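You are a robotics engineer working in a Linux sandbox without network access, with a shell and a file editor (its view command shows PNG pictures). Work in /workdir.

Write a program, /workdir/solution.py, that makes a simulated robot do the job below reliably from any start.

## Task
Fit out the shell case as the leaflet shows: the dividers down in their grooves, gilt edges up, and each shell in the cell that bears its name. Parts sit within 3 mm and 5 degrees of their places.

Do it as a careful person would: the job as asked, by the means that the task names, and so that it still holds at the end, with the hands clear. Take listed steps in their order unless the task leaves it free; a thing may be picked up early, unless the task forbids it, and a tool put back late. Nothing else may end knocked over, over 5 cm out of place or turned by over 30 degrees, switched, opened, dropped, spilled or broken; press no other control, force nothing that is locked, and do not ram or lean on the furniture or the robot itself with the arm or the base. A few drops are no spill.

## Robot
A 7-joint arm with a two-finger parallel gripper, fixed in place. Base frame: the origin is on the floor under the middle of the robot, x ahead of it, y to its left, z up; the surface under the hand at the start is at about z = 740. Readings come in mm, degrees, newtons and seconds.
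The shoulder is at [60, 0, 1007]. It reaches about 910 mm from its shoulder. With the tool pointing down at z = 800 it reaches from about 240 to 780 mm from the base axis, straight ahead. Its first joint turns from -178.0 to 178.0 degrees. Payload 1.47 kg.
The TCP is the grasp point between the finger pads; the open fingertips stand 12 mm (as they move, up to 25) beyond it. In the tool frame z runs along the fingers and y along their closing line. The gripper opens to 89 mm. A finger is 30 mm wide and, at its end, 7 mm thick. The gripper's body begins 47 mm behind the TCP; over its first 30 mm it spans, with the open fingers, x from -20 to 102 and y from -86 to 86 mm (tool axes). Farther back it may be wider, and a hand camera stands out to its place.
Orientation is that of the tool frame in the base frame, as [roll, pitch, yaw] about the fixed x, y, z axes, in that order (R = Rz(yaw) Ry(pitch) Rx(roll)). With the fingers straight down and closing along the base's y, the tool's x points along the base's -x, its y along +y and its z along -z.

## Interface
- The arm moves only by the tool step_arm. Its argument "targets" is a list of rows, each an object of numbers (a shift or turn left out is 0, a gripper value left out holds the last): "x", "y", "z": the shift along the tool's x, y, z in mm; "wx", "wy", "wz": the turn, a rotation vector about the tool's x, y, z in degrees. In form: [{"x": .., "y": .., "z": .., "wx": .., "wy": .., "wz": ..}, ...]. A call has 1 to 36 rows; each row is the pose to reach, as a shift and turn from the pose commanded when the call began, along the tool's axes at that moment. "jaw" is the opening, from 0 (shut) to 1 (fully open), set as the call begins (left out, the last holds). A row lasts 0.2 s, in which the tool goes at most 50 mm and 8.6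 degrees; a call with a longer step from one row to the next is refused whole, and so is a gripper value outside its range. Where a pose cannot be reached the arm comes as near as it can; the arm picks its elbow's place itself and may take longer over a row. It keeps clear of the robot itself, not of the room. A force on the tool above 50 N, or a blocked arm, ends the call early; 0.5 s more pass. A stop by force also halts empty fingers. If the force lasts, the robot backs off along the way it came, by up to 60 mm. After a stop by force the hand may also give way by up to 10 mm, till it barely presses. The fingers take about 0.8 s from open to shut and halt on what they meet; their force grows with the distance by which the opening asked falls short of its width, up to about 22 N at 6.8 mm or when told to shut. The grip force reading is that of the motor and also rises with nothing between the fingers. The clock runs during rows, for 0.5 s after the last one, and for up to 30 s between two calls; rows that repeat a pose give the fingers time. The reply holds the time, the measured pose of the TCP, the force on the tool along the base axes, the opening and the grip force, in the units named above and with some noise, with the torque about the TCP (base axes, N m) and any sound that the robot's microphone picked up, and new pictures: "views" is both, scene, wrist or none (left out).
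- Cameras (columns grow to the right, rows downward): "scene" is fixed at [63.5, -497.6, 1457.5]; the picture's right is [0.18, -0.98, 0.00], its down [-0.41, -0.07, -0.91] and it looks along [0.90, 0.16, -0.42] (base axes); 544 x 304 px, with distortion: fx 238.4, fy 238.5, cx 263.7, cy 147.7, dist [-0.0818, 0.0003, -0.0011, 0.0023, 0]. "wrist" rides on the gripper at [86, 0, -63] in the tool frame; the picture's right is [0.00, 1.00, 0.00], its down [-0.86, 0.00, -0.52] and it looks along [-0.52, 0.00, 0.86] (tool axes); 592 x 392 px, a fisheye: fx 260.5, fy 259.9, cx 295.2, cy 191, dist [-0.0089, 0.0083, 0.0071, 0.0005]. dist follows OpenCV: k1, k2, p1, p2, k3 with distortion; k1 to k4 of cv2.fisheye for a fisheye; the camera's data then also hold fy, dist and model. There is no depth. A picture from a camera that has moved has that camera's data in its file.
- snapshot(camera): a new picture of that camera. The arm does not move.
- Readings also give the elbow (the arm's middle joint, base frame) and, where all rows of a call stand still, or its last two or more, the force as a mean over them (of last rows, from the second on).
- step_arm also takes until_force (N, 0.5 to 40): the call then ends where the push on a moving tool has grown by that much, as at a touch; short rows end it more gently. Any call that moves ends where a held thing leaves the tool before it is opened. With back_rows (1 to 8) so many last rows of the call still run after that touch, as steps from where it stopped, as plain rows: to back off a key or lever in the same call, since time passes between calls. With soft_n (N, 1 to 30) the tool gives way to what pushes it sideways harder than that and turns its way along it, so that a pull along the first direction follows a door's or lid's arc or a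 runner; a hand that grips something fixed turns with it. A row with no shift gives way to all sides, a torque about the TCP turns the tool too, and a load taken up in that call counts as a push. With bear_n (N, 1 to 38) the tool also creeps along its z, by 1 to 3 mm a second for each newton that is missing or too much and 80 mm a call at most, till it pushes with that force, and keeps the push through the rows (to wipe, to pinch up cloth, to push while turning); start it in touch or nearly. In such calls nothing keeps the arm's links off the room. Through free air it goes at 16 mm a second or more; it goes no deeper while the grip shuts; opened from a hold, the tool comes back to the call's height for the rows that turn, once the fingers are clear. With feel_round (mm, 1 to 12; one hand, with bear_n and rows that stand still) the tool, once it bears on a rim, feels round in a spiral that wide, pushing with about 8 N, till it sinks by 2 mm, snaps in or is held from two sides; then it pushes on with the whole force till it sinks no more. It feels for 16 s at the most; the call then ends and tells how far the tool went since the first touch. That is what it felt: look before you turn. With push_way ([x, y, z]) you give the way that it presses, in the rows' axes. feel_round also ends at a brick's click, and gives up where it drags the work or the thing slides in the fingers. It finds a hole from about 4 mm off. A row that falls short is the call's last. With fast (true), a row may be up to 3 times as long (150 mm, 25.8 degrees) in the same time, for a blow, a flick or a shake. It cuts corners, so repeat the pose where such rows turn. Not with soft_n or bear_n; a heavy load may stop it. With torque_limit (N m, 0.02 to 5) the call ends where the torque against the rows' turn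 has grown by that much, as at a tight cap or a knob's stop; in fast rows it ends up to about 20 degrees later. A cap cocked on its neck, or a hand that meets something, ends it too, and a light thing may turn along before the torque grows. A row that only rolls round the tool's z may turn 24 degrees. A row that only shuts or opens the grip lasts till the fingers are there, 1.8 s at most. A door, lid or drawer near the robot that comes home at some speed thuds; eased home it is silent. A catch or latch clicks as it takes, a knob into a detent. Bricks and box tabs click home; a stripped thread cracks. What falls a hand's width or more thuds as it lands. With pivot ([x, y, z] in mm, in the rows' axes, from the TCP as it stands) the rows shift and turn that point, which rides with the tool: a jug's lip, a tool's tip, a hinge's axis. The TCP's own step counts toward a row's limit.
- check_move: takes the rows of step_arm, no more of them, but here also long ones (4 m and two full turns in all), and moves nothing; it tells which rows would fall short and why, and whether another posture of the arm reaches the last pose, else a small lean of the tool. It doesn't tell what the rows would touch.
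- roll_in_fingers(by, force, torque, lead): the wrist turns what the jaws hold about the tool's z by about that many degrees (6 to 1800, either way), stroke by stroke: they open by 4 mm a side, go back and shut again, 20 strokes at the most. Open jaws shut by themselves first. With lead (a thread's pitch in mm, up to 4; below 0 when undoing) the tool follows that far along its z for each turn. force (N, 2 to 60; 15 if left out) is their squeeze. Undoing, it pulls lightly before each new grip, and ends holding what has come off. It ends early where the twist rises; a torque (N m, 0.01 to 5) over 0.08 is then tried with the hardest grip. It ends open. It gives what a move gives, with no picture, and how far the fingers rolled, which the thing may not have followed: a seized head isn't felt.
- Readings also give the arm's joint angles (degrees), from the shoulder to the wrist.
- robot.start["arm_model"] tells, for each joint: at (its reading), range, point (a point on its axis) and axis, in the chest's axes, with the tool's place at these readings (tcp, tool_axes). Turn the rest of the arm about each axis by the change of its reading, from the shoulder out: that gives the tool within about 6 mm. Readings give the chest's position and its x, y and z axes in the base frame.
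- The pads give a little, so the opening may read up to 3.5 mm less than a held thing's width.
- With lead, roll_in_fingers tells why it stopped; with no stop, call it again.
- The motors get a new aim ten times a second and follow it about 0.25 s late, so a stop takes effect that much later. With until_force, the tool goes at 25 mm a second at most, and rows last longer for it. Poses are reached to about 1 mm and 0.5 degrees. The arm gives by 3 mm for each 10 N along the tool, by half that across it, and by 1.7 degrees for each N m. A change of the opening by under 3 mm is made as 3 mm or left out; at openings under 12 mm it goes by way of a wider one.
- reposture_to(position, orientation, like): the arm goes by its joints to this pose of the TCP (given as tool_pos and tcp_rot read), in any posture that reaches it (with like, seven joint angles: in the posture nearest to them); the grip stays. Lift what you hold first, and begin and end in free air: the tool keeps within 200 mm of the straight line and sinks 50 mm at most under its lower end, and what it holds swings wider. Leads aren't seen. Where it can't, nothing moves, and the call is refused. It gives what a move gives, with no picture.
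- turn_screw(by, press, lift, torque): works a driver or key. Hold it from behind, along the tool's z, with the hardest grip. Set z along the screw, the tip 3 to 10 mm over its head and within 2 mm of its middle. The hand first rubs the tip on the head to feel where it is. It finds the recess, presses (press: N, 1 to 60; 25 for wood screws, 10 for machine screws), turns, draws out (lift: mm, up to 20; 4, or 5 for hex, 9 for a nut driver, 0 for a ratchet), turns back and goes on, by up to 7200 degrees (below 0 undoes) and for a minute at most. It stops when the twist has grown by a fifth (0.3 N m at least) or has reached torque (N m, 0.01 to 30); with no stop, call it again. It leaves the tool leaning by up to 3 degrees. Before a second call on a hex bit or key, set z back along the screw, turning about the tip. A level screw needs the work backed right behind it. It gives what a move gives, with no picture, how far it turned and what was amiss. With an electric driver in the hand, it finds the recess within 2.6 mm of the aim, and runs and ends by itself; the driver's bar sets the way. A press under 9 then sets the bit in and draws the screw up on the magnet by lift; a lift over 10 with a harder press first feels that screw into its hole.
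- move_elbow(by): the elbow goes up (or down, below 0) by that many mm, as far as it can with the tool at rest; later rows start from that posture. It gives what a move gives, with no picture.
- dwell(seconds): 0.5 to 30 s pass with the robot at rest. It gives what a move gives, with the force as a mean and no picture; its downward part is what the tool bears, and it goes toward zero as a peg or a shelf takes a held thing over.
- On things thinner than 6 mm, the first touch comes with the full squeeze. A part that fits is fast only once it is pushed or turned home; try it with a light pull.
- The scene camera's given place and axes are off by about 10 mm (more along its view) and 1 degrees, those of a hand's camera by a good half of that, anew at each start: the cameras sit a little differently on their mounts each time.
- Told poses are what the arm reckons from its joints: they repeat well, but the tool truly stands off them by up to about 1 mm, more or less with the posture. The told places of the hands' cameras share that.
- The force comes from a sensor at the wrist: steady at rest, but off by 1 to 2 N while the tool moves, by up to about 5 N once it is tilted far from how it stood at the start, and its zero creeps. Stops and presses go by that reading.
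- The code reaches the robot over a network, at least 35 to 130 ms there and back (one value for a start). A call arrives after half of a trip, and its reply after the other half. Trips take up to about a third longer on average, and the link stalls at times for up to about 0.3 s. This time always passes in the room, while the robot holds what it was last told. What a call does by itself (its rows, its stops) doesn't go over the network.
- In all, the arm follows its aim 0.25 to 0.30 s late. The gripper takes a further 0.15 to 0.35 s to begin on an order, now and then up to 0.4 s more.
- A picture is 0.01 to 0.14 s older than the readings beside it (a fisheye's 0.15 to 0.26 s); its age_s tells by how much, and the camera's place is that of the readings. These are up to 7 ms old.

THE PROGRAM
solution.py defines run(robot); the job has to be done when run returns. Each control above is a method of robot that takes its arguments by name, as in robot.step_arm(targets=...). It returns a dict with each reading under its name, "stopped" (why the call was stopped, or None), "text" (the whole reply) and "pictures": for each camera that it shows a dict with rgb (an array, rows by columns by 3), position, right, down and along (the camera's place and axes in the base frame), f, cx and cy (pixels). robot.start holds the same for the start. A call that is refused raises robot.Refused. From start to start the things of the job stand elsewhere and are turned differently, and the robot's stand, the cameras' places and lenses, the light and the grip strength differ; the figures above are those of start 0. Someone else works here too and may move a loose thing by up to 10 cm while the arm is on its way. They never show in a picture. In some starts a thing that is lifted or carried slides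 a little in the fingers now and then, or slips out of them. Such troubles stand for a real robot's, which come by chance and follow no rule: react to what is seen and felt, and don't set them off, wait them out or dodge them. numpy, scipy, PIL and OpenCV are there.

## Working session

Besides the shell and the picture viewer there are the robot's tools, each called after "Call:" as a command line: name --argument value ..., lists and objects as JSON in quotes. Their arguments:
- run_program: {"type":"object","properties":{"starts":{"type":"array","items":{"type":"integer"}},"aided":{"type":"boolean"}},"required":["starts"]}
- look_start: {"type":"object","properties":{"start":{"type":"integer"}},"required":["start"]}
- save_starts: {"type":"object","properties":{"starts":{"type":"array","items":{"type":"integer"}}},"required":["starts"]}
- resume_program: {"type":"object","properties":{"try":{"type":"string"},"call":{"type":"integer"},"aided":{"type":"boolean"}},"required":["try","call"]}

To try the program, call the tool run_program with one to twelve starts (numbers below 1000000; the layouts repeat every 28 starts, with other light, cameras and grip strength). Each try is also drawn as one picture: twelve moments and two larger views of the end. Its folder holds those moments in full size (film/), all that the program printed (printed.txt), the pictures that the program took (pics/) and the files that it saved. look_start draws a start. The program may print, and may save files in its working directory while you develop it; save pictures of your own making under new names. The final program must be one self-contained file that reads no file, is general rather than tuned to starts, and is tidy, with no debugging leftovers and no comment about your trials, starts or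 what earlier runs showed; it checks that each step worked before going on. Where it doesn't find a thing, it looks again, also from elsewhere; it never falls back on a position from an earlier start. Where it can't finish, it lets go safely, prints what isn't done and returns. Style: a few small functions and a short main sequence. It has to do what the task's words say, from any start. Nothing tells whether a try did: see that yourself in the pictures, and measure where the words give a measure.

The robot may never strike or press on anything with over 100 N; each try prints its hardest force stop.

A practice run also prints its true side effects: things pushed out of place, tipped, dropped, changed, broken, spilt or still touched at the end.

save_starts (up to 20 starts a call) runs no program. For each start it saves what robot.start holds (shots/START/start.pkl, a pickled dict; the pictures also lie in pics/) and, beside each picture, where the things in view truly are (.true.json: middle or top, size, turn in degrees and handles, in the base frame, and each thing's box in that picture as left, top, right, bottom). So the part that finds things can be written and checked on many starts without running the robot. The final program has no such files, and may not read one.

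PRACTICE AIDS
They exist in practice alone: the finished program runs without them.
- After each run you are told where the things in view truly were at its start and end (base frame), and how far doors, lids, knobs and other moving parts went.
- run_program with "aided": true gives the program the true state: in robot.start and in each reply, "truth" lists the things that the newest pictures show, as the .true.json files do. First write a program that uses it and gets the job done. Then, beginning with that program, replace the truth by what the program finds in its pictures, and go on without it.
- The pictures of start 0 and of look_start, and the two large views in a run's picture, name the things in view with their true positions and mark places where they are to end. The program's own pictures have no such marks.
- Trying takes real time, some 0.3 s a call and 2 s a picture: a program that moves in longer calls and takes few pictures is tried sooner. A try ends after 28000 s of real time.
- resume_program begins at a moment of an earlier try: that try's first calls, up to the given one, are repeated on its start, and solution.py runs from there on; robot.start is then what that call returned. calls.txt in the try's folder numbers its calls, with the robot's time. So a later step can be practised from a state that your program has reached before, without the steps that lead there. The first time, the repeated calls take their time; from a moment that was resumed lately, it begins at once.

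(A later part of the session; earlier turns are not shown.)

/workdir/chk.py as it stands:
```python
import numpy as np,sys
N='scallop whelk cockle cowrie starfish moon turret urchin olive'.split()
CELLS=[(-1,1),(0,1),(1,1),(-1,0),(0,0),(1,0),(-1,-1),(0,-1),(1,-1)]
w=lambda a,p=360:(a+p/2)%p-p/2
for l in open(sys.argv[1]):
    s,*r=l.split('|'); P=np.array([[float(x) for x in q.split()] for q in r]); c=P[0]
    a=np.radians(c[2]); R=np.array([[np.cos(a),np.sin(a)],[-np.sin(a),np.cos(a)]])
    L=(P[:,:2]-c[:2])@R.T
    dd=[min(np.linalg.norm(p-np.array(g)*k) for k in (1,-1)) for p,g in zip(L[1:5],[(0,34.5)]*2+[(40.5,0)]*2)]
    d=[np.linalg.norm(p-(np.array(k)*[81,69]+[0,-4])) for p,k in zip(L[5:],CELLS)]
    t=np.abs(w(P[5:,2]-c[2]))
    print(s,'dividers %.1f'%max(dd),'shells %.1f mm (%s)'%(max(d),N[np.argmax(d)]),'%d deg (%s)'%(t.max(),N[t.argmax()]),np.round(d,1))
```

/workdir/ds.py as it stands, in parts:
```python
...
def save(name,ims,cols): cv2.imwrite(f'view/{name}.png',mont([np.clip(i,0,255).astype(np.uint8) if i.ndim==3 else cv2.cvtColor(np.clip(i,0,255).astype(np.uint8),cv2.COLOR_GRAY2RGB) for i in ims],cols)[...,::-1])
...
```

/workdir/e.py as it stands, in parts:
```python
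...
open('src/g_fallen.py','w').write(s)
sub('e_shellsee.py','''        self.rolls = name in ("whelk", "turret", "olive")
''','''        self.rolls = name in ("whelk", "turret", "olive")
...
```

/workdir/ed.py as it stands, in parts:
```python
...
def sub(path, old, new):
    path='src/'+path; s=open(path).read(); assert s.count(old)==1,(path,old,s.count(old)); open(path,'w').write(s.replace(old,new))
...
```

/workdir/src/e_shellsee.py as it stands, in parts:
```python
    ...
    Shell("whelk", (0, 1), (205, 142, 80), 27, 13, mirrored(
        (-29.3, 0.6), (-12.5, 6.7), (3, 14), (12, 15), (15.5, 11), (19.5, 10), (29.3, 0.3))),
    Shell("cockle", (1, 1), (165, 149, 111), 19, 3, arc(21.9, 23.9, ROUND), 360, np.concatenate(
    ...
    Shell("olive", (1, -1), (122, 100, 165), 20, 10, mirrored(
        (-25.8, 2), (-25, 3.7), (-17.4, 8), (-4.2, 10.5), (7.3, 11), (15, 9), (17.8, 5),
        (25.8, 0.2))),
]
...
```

```bash
cd /workdir && python t9.py && cp src/e_shellsee.py /tmp/e_a.py && python - <<'E'
from ed import *
sub('e_shellsee.py','(-29.3, 0.6), (-12.5, 6.7), (3, 14), (12, 15), (15.5, 11), (19.5, 10), (29.3, 0.3)','(-29.7, 0.7), (-12.4, 6.7), (3.1, 14), (12.1, 15), (15.6, 11), (19.6, 10), (28.9, 0.5)')
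sub('e_shellsee.py','''(-25.8, 2), (-25, 3.7), (-17.4, 8), (-4.2, 10.5), (7.3, 11), (15, 9), (17.8, 5),
        (25.8, 0.2)''','''(-26.4, 1), (-24.9, 3.7), (-17.3, 8), (-4.1, 10.5), (7.4, 11), (15.1, 9), (17.9, 5),
        (25.2, 0.5)''')
E
python t9.py; grep -n "outline" src/*.py
```

```text
turret 24 [-0.3  -0.    0.02  0.99  0.99  0.99  0.99] [0.03 0.   0.02 0.01 0.01 0.01 0.01] [-0.38 -0.01 -0.02  0.95  0.96  0.97  0.97]
whelk 24 [ 0.38 -0.01  0.09  0.97  0.95  1.01  1.01] [0.03 0.01 0.06 0.02 0.03 0.01 0.01] [ 0.32 -0.03 -0.01  0.93  0.9   1.    1.  ]
olive 24 [ 0.63 -0.   -0.04  0.98  0.96  0.98  0.98] [0.03 0.   0.02 0.02 0.02 0.01 0.01] [ 0.57 -0.01 -0.08  0.94  0.9   0.97  0.97]
turret 24 [-0.3  -0.    0.02  0.99  0.99  0.99  0.99] [0.03 0.   0.02 0.01 0.01 0.01 0.01] [-0.38 -0.01 -0.02  0.95  0.96  0.97  0.97]
whelk 24 [ 0.4   0.   -0.    0.97  0.97  1.01  1.01] [0.   0.   0.01 0.02 0.02 0.01 0.01] [ 0.4  -0.   -0.04  0.93  0.93  1.    0.99]
olive 24 [ 0.59 -0.    0.    0.98  0.98  0.98  0.98] [0.01 0.   0.01 0.02 0.02 0.01 0.01] [ 0.58 -0.   -0.01  0.94  0.94  0.97  0.97]
src/e_shellsee.py:21:    Level is the height of its outline. Where the outline fits in several turns, the light marks
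src/e_shellsee.py:25:    def __init__(self, name, cell, colour, height, level, outline, turns=1, marks=(), contrast=1):
src/e_shellsee.py:29:        ring = np.r_[outline, outline[:1]]
src/e_shellsee.py:32:        self.outline = np.column_stack([np.interp(steps, along, ring[:, 0]),
src/e_shellsee.py:34:        self.inward = unit(np.cross(UP[:3], np.gradient(self.outline, axis=0)))
src/e_shellsee.py:35:        self.inward *= -np.sign(np.sum(self.inward * self.outline))
src/e_shellsee.py:36:        length, width = np.ptp(self.outline[:, :2], axis=0)
src/e_shellsee.py:54:        body = np.concatenate([self.outline * size for size in (0.3, 0.55, 0.7, 0.85)])
src/e_shellsee.py:55:        return [(like, 1, body), (like, -0.7, self.outline - 4 * self.inward)]
src/e_shellsee.py:105:    """Lay the outline on the edge of the solid patch; gives the share that fits, size and pose."""
src/e_shellsee.py:107:    outline = shell.outline[telling(to_world(pose, shell.outline - 2 * shell.inward))]
src/e_shellsee.py:110:        places = to_world(pose_of(*change[:2], 0, change[2]), outline * (1 + change[3] / 25))
src/e_shellsee.py:115:    share = np.sum(np.abs(best.fun[:-4]) < 0.17) / max(len(outline), 50)
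src/e_shellsee.py:120:    """Of the turns that the outline allows, the one in which the shell's marks show best."""
src/e_shellsee.py:122:    bulge = 1 - np.sum((dome[..., :2] / shell.outline[:, :2].max(axis=0)) ** 2, axis=-1)
src/e_shellsee.py:134:    """How well the shell's colour and outline show near there, its apparent size and its pose.
src/e_shellsee.py:144:    rims = [(solid, side, shell.outline + 1.5 * side * shell.inward) for side in (1, -1)]
src/f_shellmove.py:11:    middle = (shell.outline.min(axis=0) + shell.outline.max(axis=0)) / 2
src/f_shellmove.py:23:        spots = to_local(square, shell.outline[shell.outline[:, 0] > shell.waist])
src/f_shellmove.py:33:        spots = to_local(middle, shell.outline)
src/f_shellmove.py:53:    others = [box(pose, *np.abs(other.outline[:, :2]).max(axis=0) + 1,
src/g_fallen.py:126:        rake(bench, shell, to_world(pose, shell.outline))
src/g_fallen.py:186:        spots = to_local(grip.middle, shell.outline)
src/g_fallen.py:203:    height = TABLE - to_local(grip.middle, shell.outline)[:, 0].min()
src/g_fallen.py:270:    length = np.ptp(shell.outline[:, 0])
src/g_fallen.py:282:    gap, rack = np.ptp(shell.outline[:, 0]) + 14, bench.rack_middle
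src/g_fallen.py:299:    arm, length = bench.arm, np.ptp(shell.outline[:, 0])
src/h_place.py:36:    """Whether the outline fits; a shell that rolls must also show the pattern of its back."""
src/h_place.py:64:        return "upright", seen.pose, to_world(seen.pose, shell.outline)
src/h_place.py:76:            return "back", pose, to_world(pose, shell.outline)
src/x_grip.py:9:    s = shell.outline[:, :2] @ heading(turn + 90)
src/x_grip.py:10:    a = shell.outline[:, :2] @ heading(turn)
```

```bash
cd /workdir && python final.py && cp -r src src_ctx18a && cp solution.py solution_090.py && diff solution_089.py solution.py
```

```text
unused variable everywhere points
unused variable sees points
undefined set()
2205 lines; over 100: 0 max 100
longest functions [(34, 'fit'), (33, 'settle'), (33, 'lift_out'), (30, 'fit_divider'), (29, 'cover_grips'), (28, 'turn_over'), (28, 'draw_shell'), (27, 'view_shell')]
1330c1330
<         (-29.3, 0.7), (-12, 6.7), (3.5, 14), (12.5, 15), (16, 11), (20, 10), (29.3, 0.5))),
---
>         (-29.7, 0.7), (-12.4, 6.7), (3.1, 14), (12.1, 15), (15.6, 11), (19.6, 10), (28.9, 0.5))),
1345c1345
<         (-31.5, 1), (-30.3, 3.3), (-26.5, 5.3), (-23.5, 9.3), (-20.5, 10.3), (18, 3.5),
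---
>         (-31.5, 0.6), (-29.9, 3.3), (-26.1, 5.3), (-23.1, 9.3), (-20.1, 10.3), (18.4, 3.5),
1352,1353c1352,1353
<         (-25.8, 1), (-24.3, 3.7), (-16.7, 8), (-3.5, 10.5), (8, 11), (15.7, 9), (18.5, 5),
<         (25.8, 0.5))),
---
>         (-26.4, 1), (-24.9, 3.7), (-17.3, 8), (-4.1, 10.5), (7.4, 11), (15.1, 9), (17.9, 5),
>         (25.2, 0.5))),
2080c2080
<         *strip, least = {"whelk": (1, 5.3, 26, 0.03), "turret": (-7, 0, 17, 0.01)}[shell.name]
---
>         *strip, least = {"whelk": (0.6, 5.3, 26, 0.03), "turret": (-6.6, 0, 17, 0.01)}[shell.name]
2139c2139,2140
<         if upright and shift < min(2.1 + 0.08 * draws, 2.6) and twist < min(3 + 0.2 * draws, 4.2):
---
>         slack = min(1.8 + 0.1 * draws, 2.6) if moves else 2.1
>         if upright and shift < slack and twist < min(3 + 0.2 * draws, 4.2):
2166a2168
>             print(f"Trouble: {trouble}")
```

Call:
run_program --starts '[1031,1032,1033,1034,1035,1037,1038,1039,1040,1041,1042,1043]'

```text
start 1031: the program ran to its end; ended at 1049 s after 652 calls; force stops 0; side effects: none; picture: runs/090_start1031/film.png
truly, at the start (base frame, mm): shell case middle [608.0, 139.0, 757.0], turned -88.0 degrees; long divider middle [675.0, 483.0, 760.0], turned -23.0 degrees; long divider middle [655.0, 439.0, 760.0], turned -23.0 degrees; short divider middle [636.0, 395.0, 760.0], turned -23.0 degrees; short divider middle [617.0, 350.0, 760.0], turned -23.0 degrees; small scallop shell middle [435.0, -114.0, 747.0], turned -159.0 degrees; small whelk shell middle [643.0, -197.0, 753.0], turned 144.0 degrees; small cockle shell middle [600.0, -312.0, 750.0], turned -179.0 degrees; small cowrie shell middle [437.0, -214.0, 750.0], turned 22.0 degrees; small red starfish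 middle [778.0, 33.0, 747.0], turned 110.0 degrees; small moon snail shell middle [733.0, -174.0, 750.0], turned 140.0 degrees; small turret shell middle [555.0, -139.0, 749.0], turned -172.0 degrees; small urchin shell middle [659.0, -40.0, 751.0], turned -176.0 degrees; small olive shell middle [534.0, -61.0, 750.0], turned 174.0 degrees; divider block middle [646.0, 417.0, 747.0], turned -23.0 degrees
truly, at the end (base frame, mm): shell case middle [607.0, 139.0, 757.0], turned -88.0 degrees; long divider middle [642.0, 140.0, 760.0], turned 92.0 degrees; long divider middle [572.0, 138.0, 760.0], turned 92.0 degrees; short divider middle [608.0, 99.0, 760.0], turned 2.0 degrees; short divider middle [606.0, 180.0, 760.0], turned 2.0 degrees; small scallop shell middle [670.0, 221.0, 753.0], turned -90.0 degrees; small whelk shell middle [673.0, 141.0, 759.0], turned -88.0 degrees; small cockle shell middle [675.0, 59.0, 756.0], turned -89.0 degrees; small cowrie shell middle [600.0, 219.0, 756.0], turned -89.0 degrees; small red starfish middle [604.0, 137.0, 753.0], turned -88.0 degrees; small moon snail shell middle [606.0, 58.0, 756.0], turned -88.0 degrees; small turret shell middle [531.0, 218.0, 755.0], turned -87.0 degrees; small urchin shell middle [535.0, 136.0, 757.0], turned -89.0 degrees; small olive shell middle [536.0, 55.0, 756.0], turned -88.0 degrees; divider block middle [646.0, 417.0, 747.0], turned -23.0 degrees; shell case leaflet middle [947.0, 88.0, 873.0], turned -85.0 degrees
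The case is fitted out.

start 1032: the program ran to its end; ended at 1122 s after 687 calls; force stops 0; side effects: none; picture: runs/090_start1032/film.png
truly, at the start (base frame, mm): shell case middle [603.0, 222.0, 757.0], turned 2.0 degrees; long divider middle [554.0, 570.0, 760.0], turned 3.0 degrees; long divider middle [556.0, 522.0, 760.0], turned 3.0 degrees; short divider middle [559.0, 474.0, 760.0], turned 3.0 degrees; short divider middle [561.0, 426.0, 760.0], turned 3.0 degrees; small scallop shell middle [708.0, -74.0, 747.0], turned 71.0 degrees; small whelk shell middle [738.0, -165.0, 753.0], turned 95.0 degrees; small cockle shell middle [495.0, -129.0, 750.0], turned -3.0 degrees; small cowrie shell middle [616.0, 32.0, 750.0], turned -162.0 degrees; small red starfish middle [395.0, -169.0, 747.0], turned -171.0 degrees; small moon snail shell middle [568.0, -234.0, 750.0], turned -145.0 degrees; small turret shell middle [498.0, -46.0, 749.0], turned -111.0 degrees; small urchin shell middle [563.0, -105.0, 751.0], turned 127.0 degrees; small olive shell middle [387.0, 148.0, 750.0], turned -152.0 degrees; divider block middle [558.0, 498.0, 747.0], turned 3.0 degrees
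truly, at the end (base frame, mm): shell case middle [603.0, 220.0, 757.0], turned 2.0 degrees; long divider middle [601.0, 255.0, 760.0], turned -178.0 degrees; long divider middle [604.0, 185.0, 760.0], turned 2.0 degrees; short divider middle [643.0, 222.0, 760.0], turned 92.0 degrees; short divider middle [562.0, 219.0, 760.0], turned 92.0 degrees; small scallop shell middle [519.0, 281.0, 753.0], turned 0.0 degrees; small whelk shell middle [601.0, 287.0, 759.0], turned 4.0 degrees; small cockle shell middle [681.0, 289.0, 756.0], turned 2.0 degrees; small cowrie shell middle [521.0, 214.0, 756.0], turned 2.0 degrees; small red starfish middle [602.0, 217.0, 753.0], turned 2.0 degrees; small moon snail shell middle [683.0, 219.0, 756.0], turned 6.0 degrees; small turret shell middle [525.0, 144.0, 755.0], turned 2.0 degrees; small urchin shell middle [605.0, 148.0, 757.0], turned 2.0 degrees; small olive shell middle [687.0, 150.0, 756.0], turned 2.0 degrees; divider block middle [558.0, 494.0, 747.0], turned 3.0 degrees; shell case leaflet middle [905.0, 155.0, 873.0], turned -93.0 degrees
Trouble: the arm stopped on its way: stopped in row 6: the held thing left the tool; the commanded pose is now the measured one
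The case is fitted out.

start 1033: the program ran to its end; ended at 1200 s after 767 calls; force stops 0; side effects: none; picture: runs/090_start1033/film.png
truly, at the start (base frame, mm): shell case middle [509.0, 200.0, 757.0], turned -89.0 degrees; long divider middle [590.0, 538.0, 760.0], turned -8.0 degrees; long divider middle [584.0, 490.0, 760.0], turned -8.0 degrees; short divider middle [577.0, 443.0, 760.0], turned -8.0 degrees; short divider middle [570.0, 395.0, 760.0], turned -8.0 degrees; small scallop shell middle [580.0, -58.0, 747.0], turned -3.0 degrees; small whelk shell middle [761.0, -19.0, 753.0], turned 91.0 degrees; small cockle shell middle [305.0, -82.0, 750.0], turned 127.0 degrees; small cowrie shell middle [836.0, 30.0, 750.0], turned 158.0 degrees; small red starfish middle [668.0, 102.0, 747.0], turned -175.0 degrees; small moon snail shell middle [690.0, -26.0, 750.0], turned -161.0 degrees; small turret shell middle [850.0, -127.0, 749.0], turned -69.0 degrees; small urchin shell middle [550.0, -207.0, 751.0], turned 154.0 degrees; small olive shell middle [447.0, -54.0, 750.0], turned 170.0 degrees
truly, at the end (base frame, mm): shell case middle [508.0, 200.0, 757.0], turned -89.0 degrees; long divider middle [542.0, 200.0, 760.0], turned 91.0 degrees; long divider middle [473.0, 199.0, 760.0], turned 91.0 degrees; short divider middle [508.0, 160.0, 760.0], turned 1.0 degrees; short divider middle [507.0, 241.0, 760.0], turned -179.0 degrees; small scallop shell middle [571.0, 281.0, 753.0], turned -90.0 degrees; small whelk shell middle [574.0, 200.0, 759.0], turned -90.0 degrees; small cockle shell middle [573.0, 119.0, 756.0], turned -90.0 degrees; small cowrie shell middle [503.0, 280.0, 756.0], turned -90.0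 degrees; small red starfish middle [504.0, 199.0, 753.0], turned -90.0 degrees; small moon snail shell middle [504.0, 119.0, 756.0], turned -86.0 degrees; small turret shell middle [434.0, 280.0, 755.0], turned -90.0 degrees; small urchin shell middle [434.0, 199.0, 757.0], turned -89.0 degrees; small olive shell middle [436.0, 117.0, 756.0], turned -89.0 degrees; divider block middle [580.0, 466.0, 747.0], turned -8.0 degrees; shell case leaflet middle [884.0, 308.0, 873.0], turned -92.0 degrees
The case is fitted out.

start 1034: the program ran to its end; ended at 928 s after 601 calls; force stops 0; side effects: none; picture: runs/090_start1034/film.png
truly, at the start (base frame, mm): shell case middle [557.0, 244.0, 757.0], turned 90.0 degrees; long divider middle [531.0, 568.0, 760.0], turned -3.0 degrees; long divider middle [529.0, 520.0, 760.0], turned -3.0 degrees; short divider middle [526.0, 472.0, 760.0], turned -3.0 degrees; short divider middle [524.0, 424.0, 760.0], turned -3.0 degrees; small scallop shell middle [731.0, -128.0, 747.0], turned 161.0 degrees; small whelk shell middle [568.0, 21.0, 753.0], turned -14.0 degrees; small cockle shell middle [730.0, 78.0, 750.0], turned 168.0 degrees; small cowrie shell middle [509.0, -145.0, 750.0], turned -146.0 degrees; small red starfish middle [343.0, 130.0, 747.0], turned 0.0 degrees; small moon snail shell middle [327.0, -2.0, 750.0], turned 7.0 degrees; small turret shell middle [659.0, 1.0, 749.0], turned 162.0 degrees; small urchin shell middle [807.0, -23.0, 751.0], turned 105.0 degrees; small olive shell middle [392.0, -51.0, 750.0], turned -61.0 degrees; divider block middle [527.0, 496.0, 747.0], turned -3.0 degrees
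truly, at the end (base frame, mm): shell case middle [557.0, 245.0, 757.0], turned 90.0 degrees; long divider middle [522.0, 245.0, 760.0], turned 90.0 degrees; long divider middle [592.0, 245.0, 760.0], turned 90.0 degrees; short divider middle [557.0, 286.0, 760.0], turned 0.0 degrees; short divider middle [557.0, 204.0, 760.0], turned 0.0 degrees; small scallop shell middle [493.0, 164.0, 753.0], turned 89.0 degrees; small whelk shell middle [491.0, 245.0, 759.0], turned 90.0 degrees; small cockle shell middle [492.0, 325.0, 756.0], turned 91.0 degrees; small cowrie shell middle [561.0, 164.0, 756.0], turned 90.0 degrees; small red starfish middle [561.0, 244.0, 753.0], turned 90.0 degrees; small moon snail shell middle [562.0, 326.0, 756.0], turned 92.0 degrees; small turret shell middle [630.0, 164.0, 755.0], turned 90.0 degrees; small urchin shell middle [630.0, 245.0, 757.0], turned 90.0 degrees; small olive shell middle [630.0, 325.0, 756.0], turned 90.0 degrees; divider block middle [527.0, 496.0, 747.0], turned -3.0 degrees; shell case leaflet middle [861.0, 341.0, 873.0], turned -93.0 degrees
The case is fitted out.

start 1035: the program ran to its end; ended at 890 s after 550 calls; force stops 0; side effects: none; picture: runs/090_start1035/film.png
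truly, at the start (base frame, mm): shell case middle [629.0, 5.0, 757.0], turned -89.0 degrees; long divider middle [670.0, 333.0, 760.0], turned 2.0 degrees; long divider middle [672.0, 285.0, 760.0], turned 2.0 degrees; short divider middle [673.0, 237.0, 760.0], turned 2.0 degrees; short divider middle [675.0, 189.0, 760.0], turned 2.0 degrees; small scallop shell middle [641.0, -320.0, 747.0], turned -36.0 degrees; small whelk shell middle [748.0, -177.0, 753.0], turned 179.0 degrees; small cockle shell middle [521.0, -193.0, 750.0], turned -23.0 degrees; small cowrie shell middle [637.0, -400.0, 750.0], turned -158.0 degrees; small red starfish middle [647.0, -221.0, 747.0], turned -93.0 degrees; small moon snail shell middle [353.0, -216.0, 750.0], turned 176.0 degrees; small turret shell middle [428.0, -228.0, 749.0], turned -163.0 degrees; small urchin shell middle [447.0, -431.0, 751.0], turned 88.0 degrees; small olive shell middle [755.0, -240.0, 750.0], turned 163.0 degrees
truly, at the end (base frame, mm): shell case middle [628.0, 5.0, 757.0], turned -89.0 degrees; long divider middle [662.0, 6.0, 760.0], turned -89.0 degrees; long divider middle [593.0, 5.0, 760.0], turned -89.0 degrees; short divider middle [629.0, -35.0, 760.0], turned 1.0 degrees; short divider middle [627.0, 45.0, 760.0], turned 1.0 degrees; small scallop shell middle [692.0, 88.0, 753.0], turned -86.0 degrees; small whelk shell middle [693.0, 6.0, 759.0], turned -87.0 degrees; small cockle shell middle [694.0, -75.0, 756.0], turned -88.0 degrees; small cowrie shell middle [623.0, 85.0, 756.0], turned -88.0 degrees; small red starfish middle [624.0, 5.0, 753.0], turned -88.0 degrees; small moon snail shell middle [624.0, -76.0, 756.0], turned -90.0 degrees; small turret shell middle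 [552.0, 85.0, 755.0], turned -89.0 degrees; small urchin shell middle [555.0, 3.0, 757.0], turned -89.0 degrees; small olive shell middle [556.0, -77.0, 756.0], turned -88.0 degrees; divider block middle [672.0, 261.0, 747.0], turned 2.0 degrees
The case is fitted out.

start 1037: the program ran to its end; ended at 913 s after 584 calls; force stops 0; side effects: none; picture: runs/090_start1037/film.png
truly, at the start (base frame, mm): shell case middle [568.0, 157.0, 757.0], turned 173.0 degrees; long divider middle [578.0, 493.0, 760.0], turned 4.0 degrees; long divider middle [582.0, 445.0, 760.0], turned 4.0 degrees; short divider middle [586.0, 397.0, 760.0], turned 4.0 degrees; short divider middle [589.0, 349.0, 760.0], turned 4.0 degrees; small scallop shell middle [540.0, -251.0, 747.0], turned -96.0 degrees; small whelk shell middle [715.0, -43.0, 753.0], turned 41.0 degrees; small cockle shell middle [380.0, -157.0, 750.0], turned -125.0 degrees; small cowrie shell middle [316.0, -18.0, 750.0], turned 74.0 degrees; small red starfish middle [756.0, 55.0, 747.0], turned 7.0 degrees; small moon snail shell middle [637.0, -19.0, 750.0], turned 155.0 degrees; small turret shell middle [642.0, -120.0, 749.0], turned 61.0 degrees; small urchin shell middle [319.0, 72.0, 751.0], turned 147.0 degrees; small olive shell middle [444.0, -80.0, 750.0], turned -148.0 degrees
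truly, at the end (base frame, mm): shell case middle [568.0, 157.0, 757.0], turned 173.0 degrees; long divider middle [564.0, 124.0, 760.0], turned -7.0 degrees; long divider middle [573.0, 192.0, 760.0], turned 173.0 degrees; short divider middle [528.0, 163.0, 760.0], turned 83.0 degrees; short divider middle [609.0, 152.0, 760.0], turned 83.0 degrees; small scallop shell middle [640.0, 81.0, 753.0], turned 175.0 degrees; small whelk shell middle [560.0, 92.0, 759.0], turned 172.0 degrees; small cockle shell middle [479.0, 103.0, 756.0], turned 172.0 degrees; small cowrie shell middle [649.0, 151.0, 756.0], turned 173.0 degrees; small red starfish middle [568.0, 161.0, 753.0], turned 172.0 degrees; small moon snail shell middle [489.0, 171.0, 756.0], turned 172.0 degrees; small turret shell middle [659.0, 219.0, 755.0], turned 173.0 degrees; small urchin shell middle [578.0, 230.0, 757.0], turned 172.0 degrees; small olive shell middle [497.0, 240.0, 756.0], turned 173.0 degrees; divider block middle [584.0, 421.0, 747.0], turned 4.0 degrees; shell case leaflet middle [906.0, 158.0, 873.0], turned -87.0 degrees
The case is fitted out.

start 1038: the program ran to its end; ended at 1008 s after 615 calls; force stops 0; side effects: none; picture: runs/090_start1038/film.png
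truly, at the start (base frame, mm): shell case middle [625.0, 142.0, 757.0], turned -170.0 degrees; long divider middle [548.0, 547.0, 760.0], turned 18.0 degrees; long divider middle [562.0, 501.0, 760.0], turned 18.0 degrees; short divider middle [577.0, 455.0, 760.0], turned 18.0 degrees; short divider middle [592.0, 410.0, 760.0], turned 18.0 degrees; small scallop shell middle [311.0, 7.0, 747.0], turned -125.0 degrees; small whelk shell middle [485.0, -270.0, 753.0], turned 30.0 degrees; small cockle shell middle [538.0, -41.0, 750.0], turned 31.0 degrees; small cowrie shell middle [351.0, 102.0, 750.0], turned 43.0 degrees; small red starfish middle [699.0, -137.0, 747.0], turned 157.0 degrees; small moon snail shell middle [717.0, -44.0, 750.0], turned -50.0 degrees; small turret shell middle [571.0, -154.0, 749.0], turned 20.0 degrees; small urchin shell middle [377.0, -206.0, 751.0], turned -112.0 degrees; small olive shell middle [422.0, 161.0, 750.0], turned 124.0 degrees
truly, at the end (base frame, mm): shell case middle [624.0, 143.0, 757.0], turned -170.0 degrees; long divider middle [630.0, 109.0, 760.0], turned 10.0 degrees; long divider middle [618.0, 177.0, 760.0], turned 10.0 degrees; short divider middle [585.0, 136.0, 760.0], turned 100.0 degrees; short divider middle [665.0, 150.0, 760.0], turned 100.0 degrees; small scallop shell middle [715.0, 92.0, 753.0], turned -171.0 degrees; small whelk shell middle [636.0, 78.0, 759.0], turned -170.0 degrees; small cockle shell middle [555.0, 66.0, 756.0], turned -171.0 degrees; small cowrie shell middle [703.0, 160.0, 756.0], turned -171.0 degrees; small red starfish middle [623.0, 146.0, 753.0], turned -170.0 degrees; small moon snail shell middle [543.0, 133.0, 756.0], turned -169.0 degrees; small turret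 shell middle [691.0, 229.0, 755.0], turned -170.0 degrees; small urchin shell middle [611.0, 216.0, 757.0], turned -170.0 degrees; small olive shell middle [532.0, 201.0, 756.0], turned -168.0 degrees; shell case leaflet middle [909.0, 211.0, 873.0], turned -88.0 degrees; divider block middle [570.0, 478.0, 747.0], turned 18.0 degrees
The case is fitted out.

start 1039: the program ran to its end; ended at 952 s after 598 calls; force stops 0; side effects: none; picture: runs/090_start1039/film.png
truly, at the start (base frame, mm): shell case middle [388.0, 73.0, 757.0], turned 94.0 degrees; long divider middle [676.0, 465.0, 760.0], turned -6.0 degrees; long divider middle [671.0, 418.0, 760.0], turned -6.0 degrees; short divider middle [666.0, 370.0, 760.0], turned -6.0 degrees; short divider middle [661.0, 322.0, 760.0], turned -6.0 degrees; small scallop shell middle [584.0, -152.0, 747.0], turned -13.0 degrees; small whelk shell middle [731.0, -47.0, 753.0], turned -115.0 degrees; small cockle shell middle [650.0, -41.0, 750.0], turned 86.0 degrees; small cowrie shell middle [366.0, -133.0, 750.0], turned -11.0 degrees; small red starfish middle [677.0, 69.0, 747.0], turned 119.0 degrees; small moon snail shell middle [448.0, -138.0, 750.0], turned -94.0 degrees; small turret shell middle [678.0, -151.0, 749.0], turned 151.0 degrees; small urchin shell middle [574.0, 78.0, 751.0], turned -41.0 degrees; small olive shell middle [597.0, -271.0, 750.0], turned 42.0 degrees
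truly, at the end (base frame, mm): shell case middle [388.0, 75.0, 757.0], turned 94.0 degrees; long divider middle [354.0, 72.0, 760.0], turned 94.0 degrees; long divider middle [423.0, 77.0, 760.0], turned 94.0 degrees; short divider middle [386.0, 116.0, 760.0], turned 4.0 degrees; short divider middle [392.0, 34.0, 760.0], turned 4.0 degrees; small scallop shell middle [330.0, -11.0, 753.0], turned 94.0 degrees; small whelk shell middle [322.0, 70.0, 759.0], turned 96.0 degrees; small cockle shell middle [318.0, 152.0, 756.0], turned 93.0 degrees; small cowrie shell middle [397.0, -5.0, 756.0], turned 95.0 degrees; small red starfish middle [392.0, 74.0, 753.0], turned 94.0 degrees; small moon snail shell middle [386.0, 156.0, 756.0], turned 95.0 degrees; small turret shell middle [467.0, 0.0, 755.0], turned 95.0 degrees; small urchin shell middle [461.0, 80.0, 757.0], turned 94.0 degrees; small olive shell middle [455.0, 161.0, 756.0], turned 94.0 degrees
The case is fitted out.

start 1040: the program ran to its end; ended at 1039 s after 642 calls; force stops 0; side effects: none; picture: runs/090_start1040/film.png
truly, at the start (base frame, mm): shell case middle [596.0, 304.0, 757.0], turned -92.0 degrees; long divider middle [602.0, 646.0, 760.0], turned -32.0 degrees; long divider middle [577.0, 605.0, 760.0], turned -32.0 degrees; short divider middle [552.0, 564.0, 760.0], turned -32.0 degrees; short divider middle [527.0, 523.0, 760.0], turned -32.0 degrees; small scallop shell middle [349.0, -36.0, 747.0], turned 134.0 degrees; small whelk shell middle [540.0, 136.0, 753.0], turned 171.0 degrees; small cockle shell middle [761.0, 15.0, 750.0], turned -138.0 degrees; small cowrie shell middle [364.0, 79.0, 750.0], turned -135.0 degrees; small red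 starfish middle [718.0, 116.0, 747.0], turned -45.0 degrees; small moon snail shell middle [496.0, 72.0, 750.0], turned -105.0 degrees; small turret shell middle [679.0, -57.0, 749.0], turned 173.0 degrees; small urchin shell middle [580.0, 65.0, 751.0], turned 79.0 degrees; small olive shell middle [428.0, 213.0, 750.0], turned 91.0 degrees
truly, at the end (base frame, mm): shell case middle [594.0, 302.0, 757.0], turned -92.0 degrees; long divider middle [628.0, 301.0, 760.0], turned 88.0 degrees; long divider middle [560.0, 303.0, 760.0], turned 88.0 degrees; short divider middle [593.0, 262.0, 760.0], turned -2.0 degrees; short divider middle [595.0, 342.0, 760.0], turned -2.0 degrees; small scallop shell middle [661.0, 381.0, 753.0], turned -92.0 degrees; small whelk shell middle [661.0, 299.0, 759.0], turned -91.0 degrees; small cockle shell middle [656.0, 218.0, 756.0], turned -92.0 degrees; small cowrie shell middle [593.0, 382.0, 756.0], turned -93.0 degrees; small red starfish middle [591.0, 302.0, 753.0], turned -93.0 degrees; small moon snail shell middle [587.0, 220.0, 756.0], turned -91.0 degrees; small turret shell middle [524.0, 385.0, 755.0], turned -92.0 degrees; small urchin shell middle [520.0, 304.0, 757.0], turned -92.0 degrees; small olive shell middle [519.0, 224.0, 756.0], turned -93.0 degrees; divider block middle [569.0, 582.0, 747.0], turned -31.0 degrees; shell case leaflet middle [892.0, 308.0, 873.0], turned -91.0 degrees
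The case is fitted out.

start 1041: the program ran to its end; ended at 1116 s after 709 calls; force stops 0; side effects: none; picture: runs/090_start1041/film.png
truly, at the start (base frame, mm): shell case middle [495.0, 272.0, 757.0], turned -180.0 degrees; long divider middle [440.0, 593.0, 760.0], turned -3.0 degrees; long divider middle [437.0, 545.0, 760.0], turned -3.0 degrees; short divider middle [435.0, 498.0, 760.0], turned -3.0 degrees; short divider middle [432.0, 450.0, 760.0], turned -3.0 degrees; small scallop shell middle [470.0, -87.0, 747.0], turned -52.0 degrees; small whelk shell middle [678.0, 197.0, 753.0], turned -118.0 degrees; small cockle shell middle [643.0, 48.0, 750.0], turned 84.0 degrees; small cowrie shell middle [383.0, 10.0, 750.0], turned -73.0 degrees; small red starfish middle [750.0, -18.0, 747.0], turned 170.0 degrees; small moon snail shell middle [555.0, 23.0, 750.0], turned 80.0 degrees; small turret shell middle [703.0, 98.0, 749.0], turned 86.0 degrees; small urchin shell middle [566.0, -166.0, 751.0], turned 41.0 degrees; small olive shell middle [441.0, 87.0, 750.0], turned -111.0 degrees; divider block middle [436.0, 522.0, 747.0], turned -3.0 degrees
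truly, at the end (base frame, mm): shell case middle [494.0, 272.0, 757.0], turned -180.0 degrees; long divider middle [495.0, 237.0, 760.0], turned -180.0 degrees; long divider middle [495.0, 307.0, 760.0], turned 0.0 degrees; short divider middle [454.0, 272.0, 760.0], turned 90.0 degrees; short divider middle [535.0, 272.0, 760.0], turned 90.0 degrees; small scallop shell middle [575.0, 206.0, 753.0], turned -178.0 degrees; small whelk shell middle [494.0, 206.0, 759.0], turned -180.0 degrees; small cockle shell middle [414.0, 207.0, 756.0], turned 179.0 degrees; small cowrie shell middle [575.0, 274.0, 756.0], turned 180.0 degrees; small red starfish middle [495.0, 276.0, 753.0], turned 180.0 degrees; small moon snail shell middle [414.0, 276.0, 756.0], turned -180.0 degrees; small turret shell middle [576.0, 345.0, 755.0], turned -179.0 degrees; small urchin shell middle [494.0, 345.0, 757.0], turned 180.0 degrees; small olive shell middle [413.0, 345.0, 756.0], turned -179.0 degrees; divider block middle [436.0, 522.0, 747.0], turned -3.0 degrees; shell case leaflet middle [888.0, 267.0, 873.0], turned -90.0 degrees
The case is fitted out.

start 1042: the program ran to its end; ended at 984 s after 611 calls; force stops 0; side effects: none; picture: runs/090_start1042/film.png
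truly, at the start (base frame, mm): shell case middle [597.0, 209.0, 757.0], turned -89.0 degrees; long divider middle [503.0, 546.0, 760.0], turned 8.0 degrees; long divider middle [510.0, 498.0, 760.0], turned 8.0 degrees; short divider middle [516.0, 451.0, 760.0], turned 8.0 degrees; short divider middle [523.0, 403.0, 760.0], turned 8.0 degrees; small scallop shell middle [746.0, -13.0, 747.0], turned 5.0 degrees; small whelk shell middle [493.0, -15.0, 753.0], turned -108.0 degrees; small cockle shell middle [642.0, 0.0, 750.0], turned 114.0 degrees; small cowrie shell middle [547.0, -190.0, 750.0], turned -142.0 degrees; small red starfish middle [769.0, 229.0, 747.0], turned 125.0 degrees; small moon snail shell middle [590.0, -109.0, 750.0], turned -139.0 degrees; small turret shell middle [566.0, -18.0, 749.0], turned 78.0 degrees; small urchin shell middle [413.0, -128.0, 751.0], turned 166.0 degrees; small olive shell middle [670.0, -238.0, 750.0], turned -139.0 degrees
truly, at the end (base frame, mm): shell case middle [594.0, 209.0, 757.0], turned -89.0 degrees; long divider middle [628.0, 210.0, 760.0], turned 91.0 degrees; long divider middle [560.0, 208.0, 760.0], turned 91.0 degrees; short divider middle [595.0, 169.0, 760.0], turned 1.0 degrees; short divider middle [594.0, 250.0, 760.0], turned -179.0 degrees; small scallop shell middle [658.0, 292.0, 753.0], turned -88.0 degrees; small whelk shell middle [661.0, 210.0, 759.0], turned -87.0 degrees; small cockle shell middle [660.0, 129.0, 756.0], turned -89.0 degrees; small cowrie shell middle [589.0, 290.0, 756.0], turned -90.0 degrees; small red starfish middle [591.0, 209.0, 753.0], turned -88.0 degrees; small moon snail shell middle [592.0, 128.0, 756.0], turned -89.0 degrees; small turret shell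 middle [520.0, 288.0, 755.0], turned -88.0 degrees; small urchin shell middle [522.0, 208.0, 757.0], turned -89.0 degrees; small olive shell middle [523.0, 126.0, 756.0], turned -89.0 degrees; divider block middle [513.0, 474.0, 747.0], turned 8.0 degrees; shell case leaflet middle [933.0, 129.0, 873.0], turned -90.0 degrees
The case is fitted out.

start 1043: the program ran to its end; ended at 1488 s after 965 calls; force stops 0; side effects: none; picture: runs/090_start1043/film.png
truly, at the start (base frame, mm): shell case middle [605.0, 0.0, 757.0], turned -90.0 degrees; long divider middle [553.0, 331.0, 760.0], turned 8.0 degrees; long divider middle [560.0, 283.0, 760.0], turned 8.0 degrees; short divider middle [567.0, 236.0, 760.0], turned 8.0 degrees; short divider middle [574.0, 188.0, 760.0], turned 8.0 degrees; small scallop shell middle [830.0, -319.0, 747.0], turned -6.0 degrees; small whelk shell middle [630.0, -299.0, 753.0], turned 5.0 degrees; small cockle shell middle [795.0, -186.0, 750.0], turned 119.0 degrees; small cowrie shell middle [399.0, -282.0, 750.0], turned -137.0 degrees; small red starfish middle [679.0, -204.0, 747.0], turned 78.0 degrees; small moon snail shell middle [759.0, -388.0, 750.0], turned -11.0 degrees; small turret shell middle [425.0, -83.0, 749.0], turned -41.0 degrees; small urchin shell middle [562.0, -360.0, 751.0], turned -156.0 degrees; small olive shell middle [772.0, -87.0, 750.0], turned -34.0 degrees; divider block middle [563.0, 259.0, 747.0], turned 8.0 degrees
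truly, at the end (base frame, mm): shell case middle [605.0, 0.0, 757.0], turned -90.0 degrees; long divider middle [639.0, 0.0, 760.0], turned -90.0 degrees; long divider middle [570.0, 0.0, 760.0], turned -90.0 degrees; short divider middle [605.0, -40.0, 760.0], turned 0.0 degrees; short divider middle [605.0, 40.0, 760.0], turned 0.0 degrees; small scallop shell middle [669.0, 80.0, 753.0], turned -87.0 degrees; small whelk shell middle [671.0, -1.0, 759.0], turned -90.0 degrees; small cockle shell middle [670.0, -81.0, 756.0], turned -91.0 degrees; small cowrie shell middle [601.0, 80.0, 756.0], turned -90.0 degrees; small red starfish middle [602.0, 0.0, 753.0], turned -91.0 degrees; small moon snail shell middle [601.0, -82.0, 756.0], turned -88.0 degrees; small turret shell middle [532.0, 82.0, 755.0], turned -90.0 degrees; small urchin shell middle [532.0, 0.0, 757.0], turned -90.0 degrees; small olive shell middle [532.0, -81.0, 756.0], turned -90.0 degrees; shell case leaflet middle [955.0, -54.0, 873.0], turned -91.0 degrees; divider block middle [563.0, 259.0, 747.0], turned 8.0 degrees
Trouble: the arm stopped on its way: stopped in row 1: the held thing left the tool; the commanded pose is now the measured one
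Trouble: the arm stopped on its way: stopped in row 8: the held thing left the tool; the commanded pose is now the measured one
Trouble: the fingers did not get the starfish
The case is fitted out.
```

```bash
cd /workdir && cat > e090.txt <<'E'
1031|607 139 -88|642 140 92|572 138 92|608 99 2|606 180 2|670 221 -90|673 141 -88|675 59 -89|600 219 -89|604 137 -88|606 58 -88|531 218 -87|535 136 -89|536 55 -88
1032|603 220 2|601 255 -178|604 185 2|643 222 92|562 219 92|519 281 0|601 287 4|681 289 2|521 214 2|602 217 2|683 219 6|525 144 2|605 148 2|687 150 2
1033|508 200 -89|542 200 91|473 199 91|508 160 1|507 241 -179|571 281 -90|574 200 -90|573 119 -90|503 280 -90|504 199 -90|504 119 -86|434 280 -90|434 199 -89|436 117 -89
1034|557 245 90|522 245 90|592 245 90|557 286 0|557 204 0|493 164 89|491 245 90|492 325 91|561 164 90|561 244 90|562 326 92|630 164 90|630 245 90|630 325 90
1035|628 5 -89|662 6 -89|593 5 -89|629 -35 1|627 45 1|692 88 -86|693 6 -87|694 -75 -88|623 85 -88|624 5 -88|624 -76 -90|552 85 -89|555 3 -89|556 -77 -88
1037|568 157 173|564 124 -7|573 192 173|528 163 83|609 152 83|640 81 175|560 92 172|479 103 172|649 151 173|568 161 172|489 171 172|659 219 173|578 230 172|497 240 173
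1038|624 143 -170|630 109 10|618 177 10|585 136 100|665 150 100|715 92 -171|636 78 -170|555 66 -171|703 160 -171|623 146 -170|543 133 -169|691 229 -170|611 216 -170|532 201 -168
1039|388 75 94|354 72 94|423 77 94|386 116 4|392 34 4|330 -11 94|322 70 96|318 152 93|397 -5 95|392 74 94|386 156 95|467 0 95|461 80 94|455 161 94
1040|594 302 -92|628 301 88|560 303 88|593 262 -2|595 342 -2|661 381 -92|661 299 -91|656 218 -92|593 382 -93|591 302 -93|587 220 -91|524 385 -92|520 304 -92|519 224 -93
1041|494 272 -180|495 237 -180|495 307 0|454 272 90|535 272 90|575 206 -178|494 206 -180|414 207 179|575 274 180|495 276 180|414 276 -180|576 345 -179|494 345 180|413 345 -179
1042|594 209 -89|628 210 91|560 208 91|595 169 1|594 250 -179|658 292 -88|661 210 -87|660 129 -89|589 290 -90|591 209 -88|592 128 -89|520 288 -88|522 208 -89|523 126 -89
1043|605 0 -90|639 0 -90|570 0 -90|605 -40 0|605 40 0|669 80 -87|671 -1 -90|670 -81 -91|601 80 -90|602 0 -91|601 -82 -88|532 82 -90|532 0 -90|532 -81 -90
E
python chk.py e090.txt
```

```text
1031 dividers 0.7 shells 2.1 mm (starfish) 2 deg (scallop) [1.5 1.1 1.3 0.8 2.1 0.2 0.6 1.1 1. ]
1032 dividers 1.0 shells 2.1 mm (whelk) 4 deg (moon) [1.4 2.1 1.4 1.4 1.5 1.1 0.5 1.1 0.5]
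1033 dividers 0.9 shells 1.8 mm (cockle) 3 deg (moon) [1.3 1.5 1.8 1.  0.9 1.4 0.5 1.  0.9]
1034 dividers 0.5 shells 1.0 mm (scallop) 2 deg (moon) [1. 1. 1. 0. 1. 1. 0. 0. 1.]
1035 dividers 0.8 shells 1.6 mm (turret) 3 deg (scallop) [1.  0.1 0.4 1.  0.1 1.4 1.6 0.7 0.5]
1037 dividers 1.3 shells 1.8 mm (turret) 2 deg (scallop) [1.7 0.5 0.9 0.2 0.5 0.9 1.8 1.2 0.8]
1038 dividers 1.1 shells 1.2 mm (whelk) 2 deg (olive) [1.1 1.2 1.2 1.  1.  0.6 0.1 1.2 0.5]
1039 dividers 1.3 shells 1.4 mm (scallop) 2 deg (whelk) [1.4 1.2 0.9 0.8 1.3 0.3 0.9 0.2 0.2]
1040 dividers 0.6 shells 2.2 mm (whelk) 1 deg (whelk) [0.8 2.2 0.8 1.1 1.  1.2 0.5 1.2 0.9]
1041 dividers 1.1 shells 2.0 mm (cowrie) 2 deg (scallop) [1. 1. 1. 2. 1. 1. 1. 0. 0.]
1042 dividers 0.9 shells 2.0 mm (whelk) 2 deg (whelk) [1.  2.  0.4 0.4 1.  0.6 0.8 1.  0.9]
1043 dividers 0.5 shells 1.4 mm (whelk) 3 deg (scallop) [1.4 1.4 0.  1.  1.  1.  1.  0.  0. ]
```

View /workdir/runs/090_start1043/film.png

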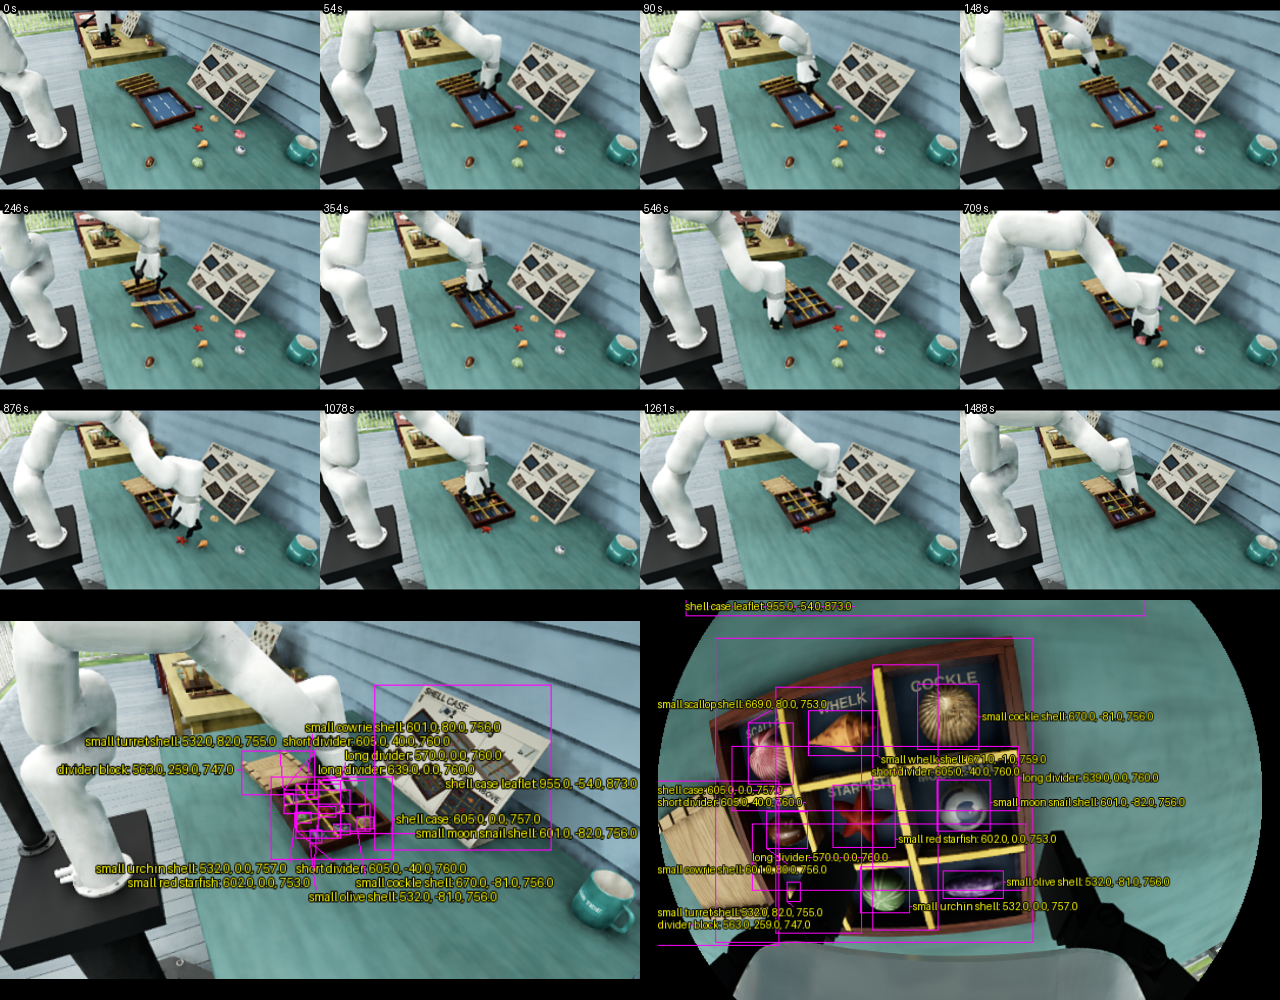

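```bash
cd /workdir && cmp solution.py solution_090.py && python - <<'E'
import glob
from PIL import Image, ImageDraw
ds=sorted(glob.glob('runs/090_start*'))
M=Image.new('RGB',(4*444,3*294))
for i,d in enumerate(ds):
    f=sorted(glob.glob(d+'/pics/*wrist.png'))[-1]
    im=Image.open(f).convert('RGB').resize((444,294),Image.LANCZOS); ImageDraw.Draw(im).text((5,5),d[-4:],fill='yellow')
    M.paste(im,(i%4*444,i//4*294))
M.save('view/end090.png')
E
for s in 1032 1043; do echo == $s; ls runs/090_start$s; grep -n -i -E "left the tool|thud|held thing" runs/090_start$s/calls.txt | cut -c1-260; done; grep -c -i thud runs/090_*/calls.txt; head -5 runs/090_start1032/calls.txt | cut -c1-200
```

```text
== 1032
calls.txt
film
film.png
pics
printed.txt
solution.py
== 1043
calls.txt
film
film.png
pics
printed.txt
solution.py
runs/090_start1031/calls.txt:0
runs/090_start1032/calls.txt:0
runs/090_start1033/calls.txt:0
runs/090_start1034/calls.txt:0
runs/090_start1035/calls.txt:0
runs/090_start1037/calls.txt:0
runs/090_start1038/calls.txt:0
runs/090_start1039/calls.txt:0
runs/090_start1040/calls.txt:0
runs/090_start1041/calls.txt:0
runs/090_start1042/calls.txt:0
runs/090_start1043/calls.txt:0
1 4.6 s step_arm
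2 5.4 s step_arm
3 6.3 s step_arm
4 7.9 s step_arm
5 9.4 s step_arm
```

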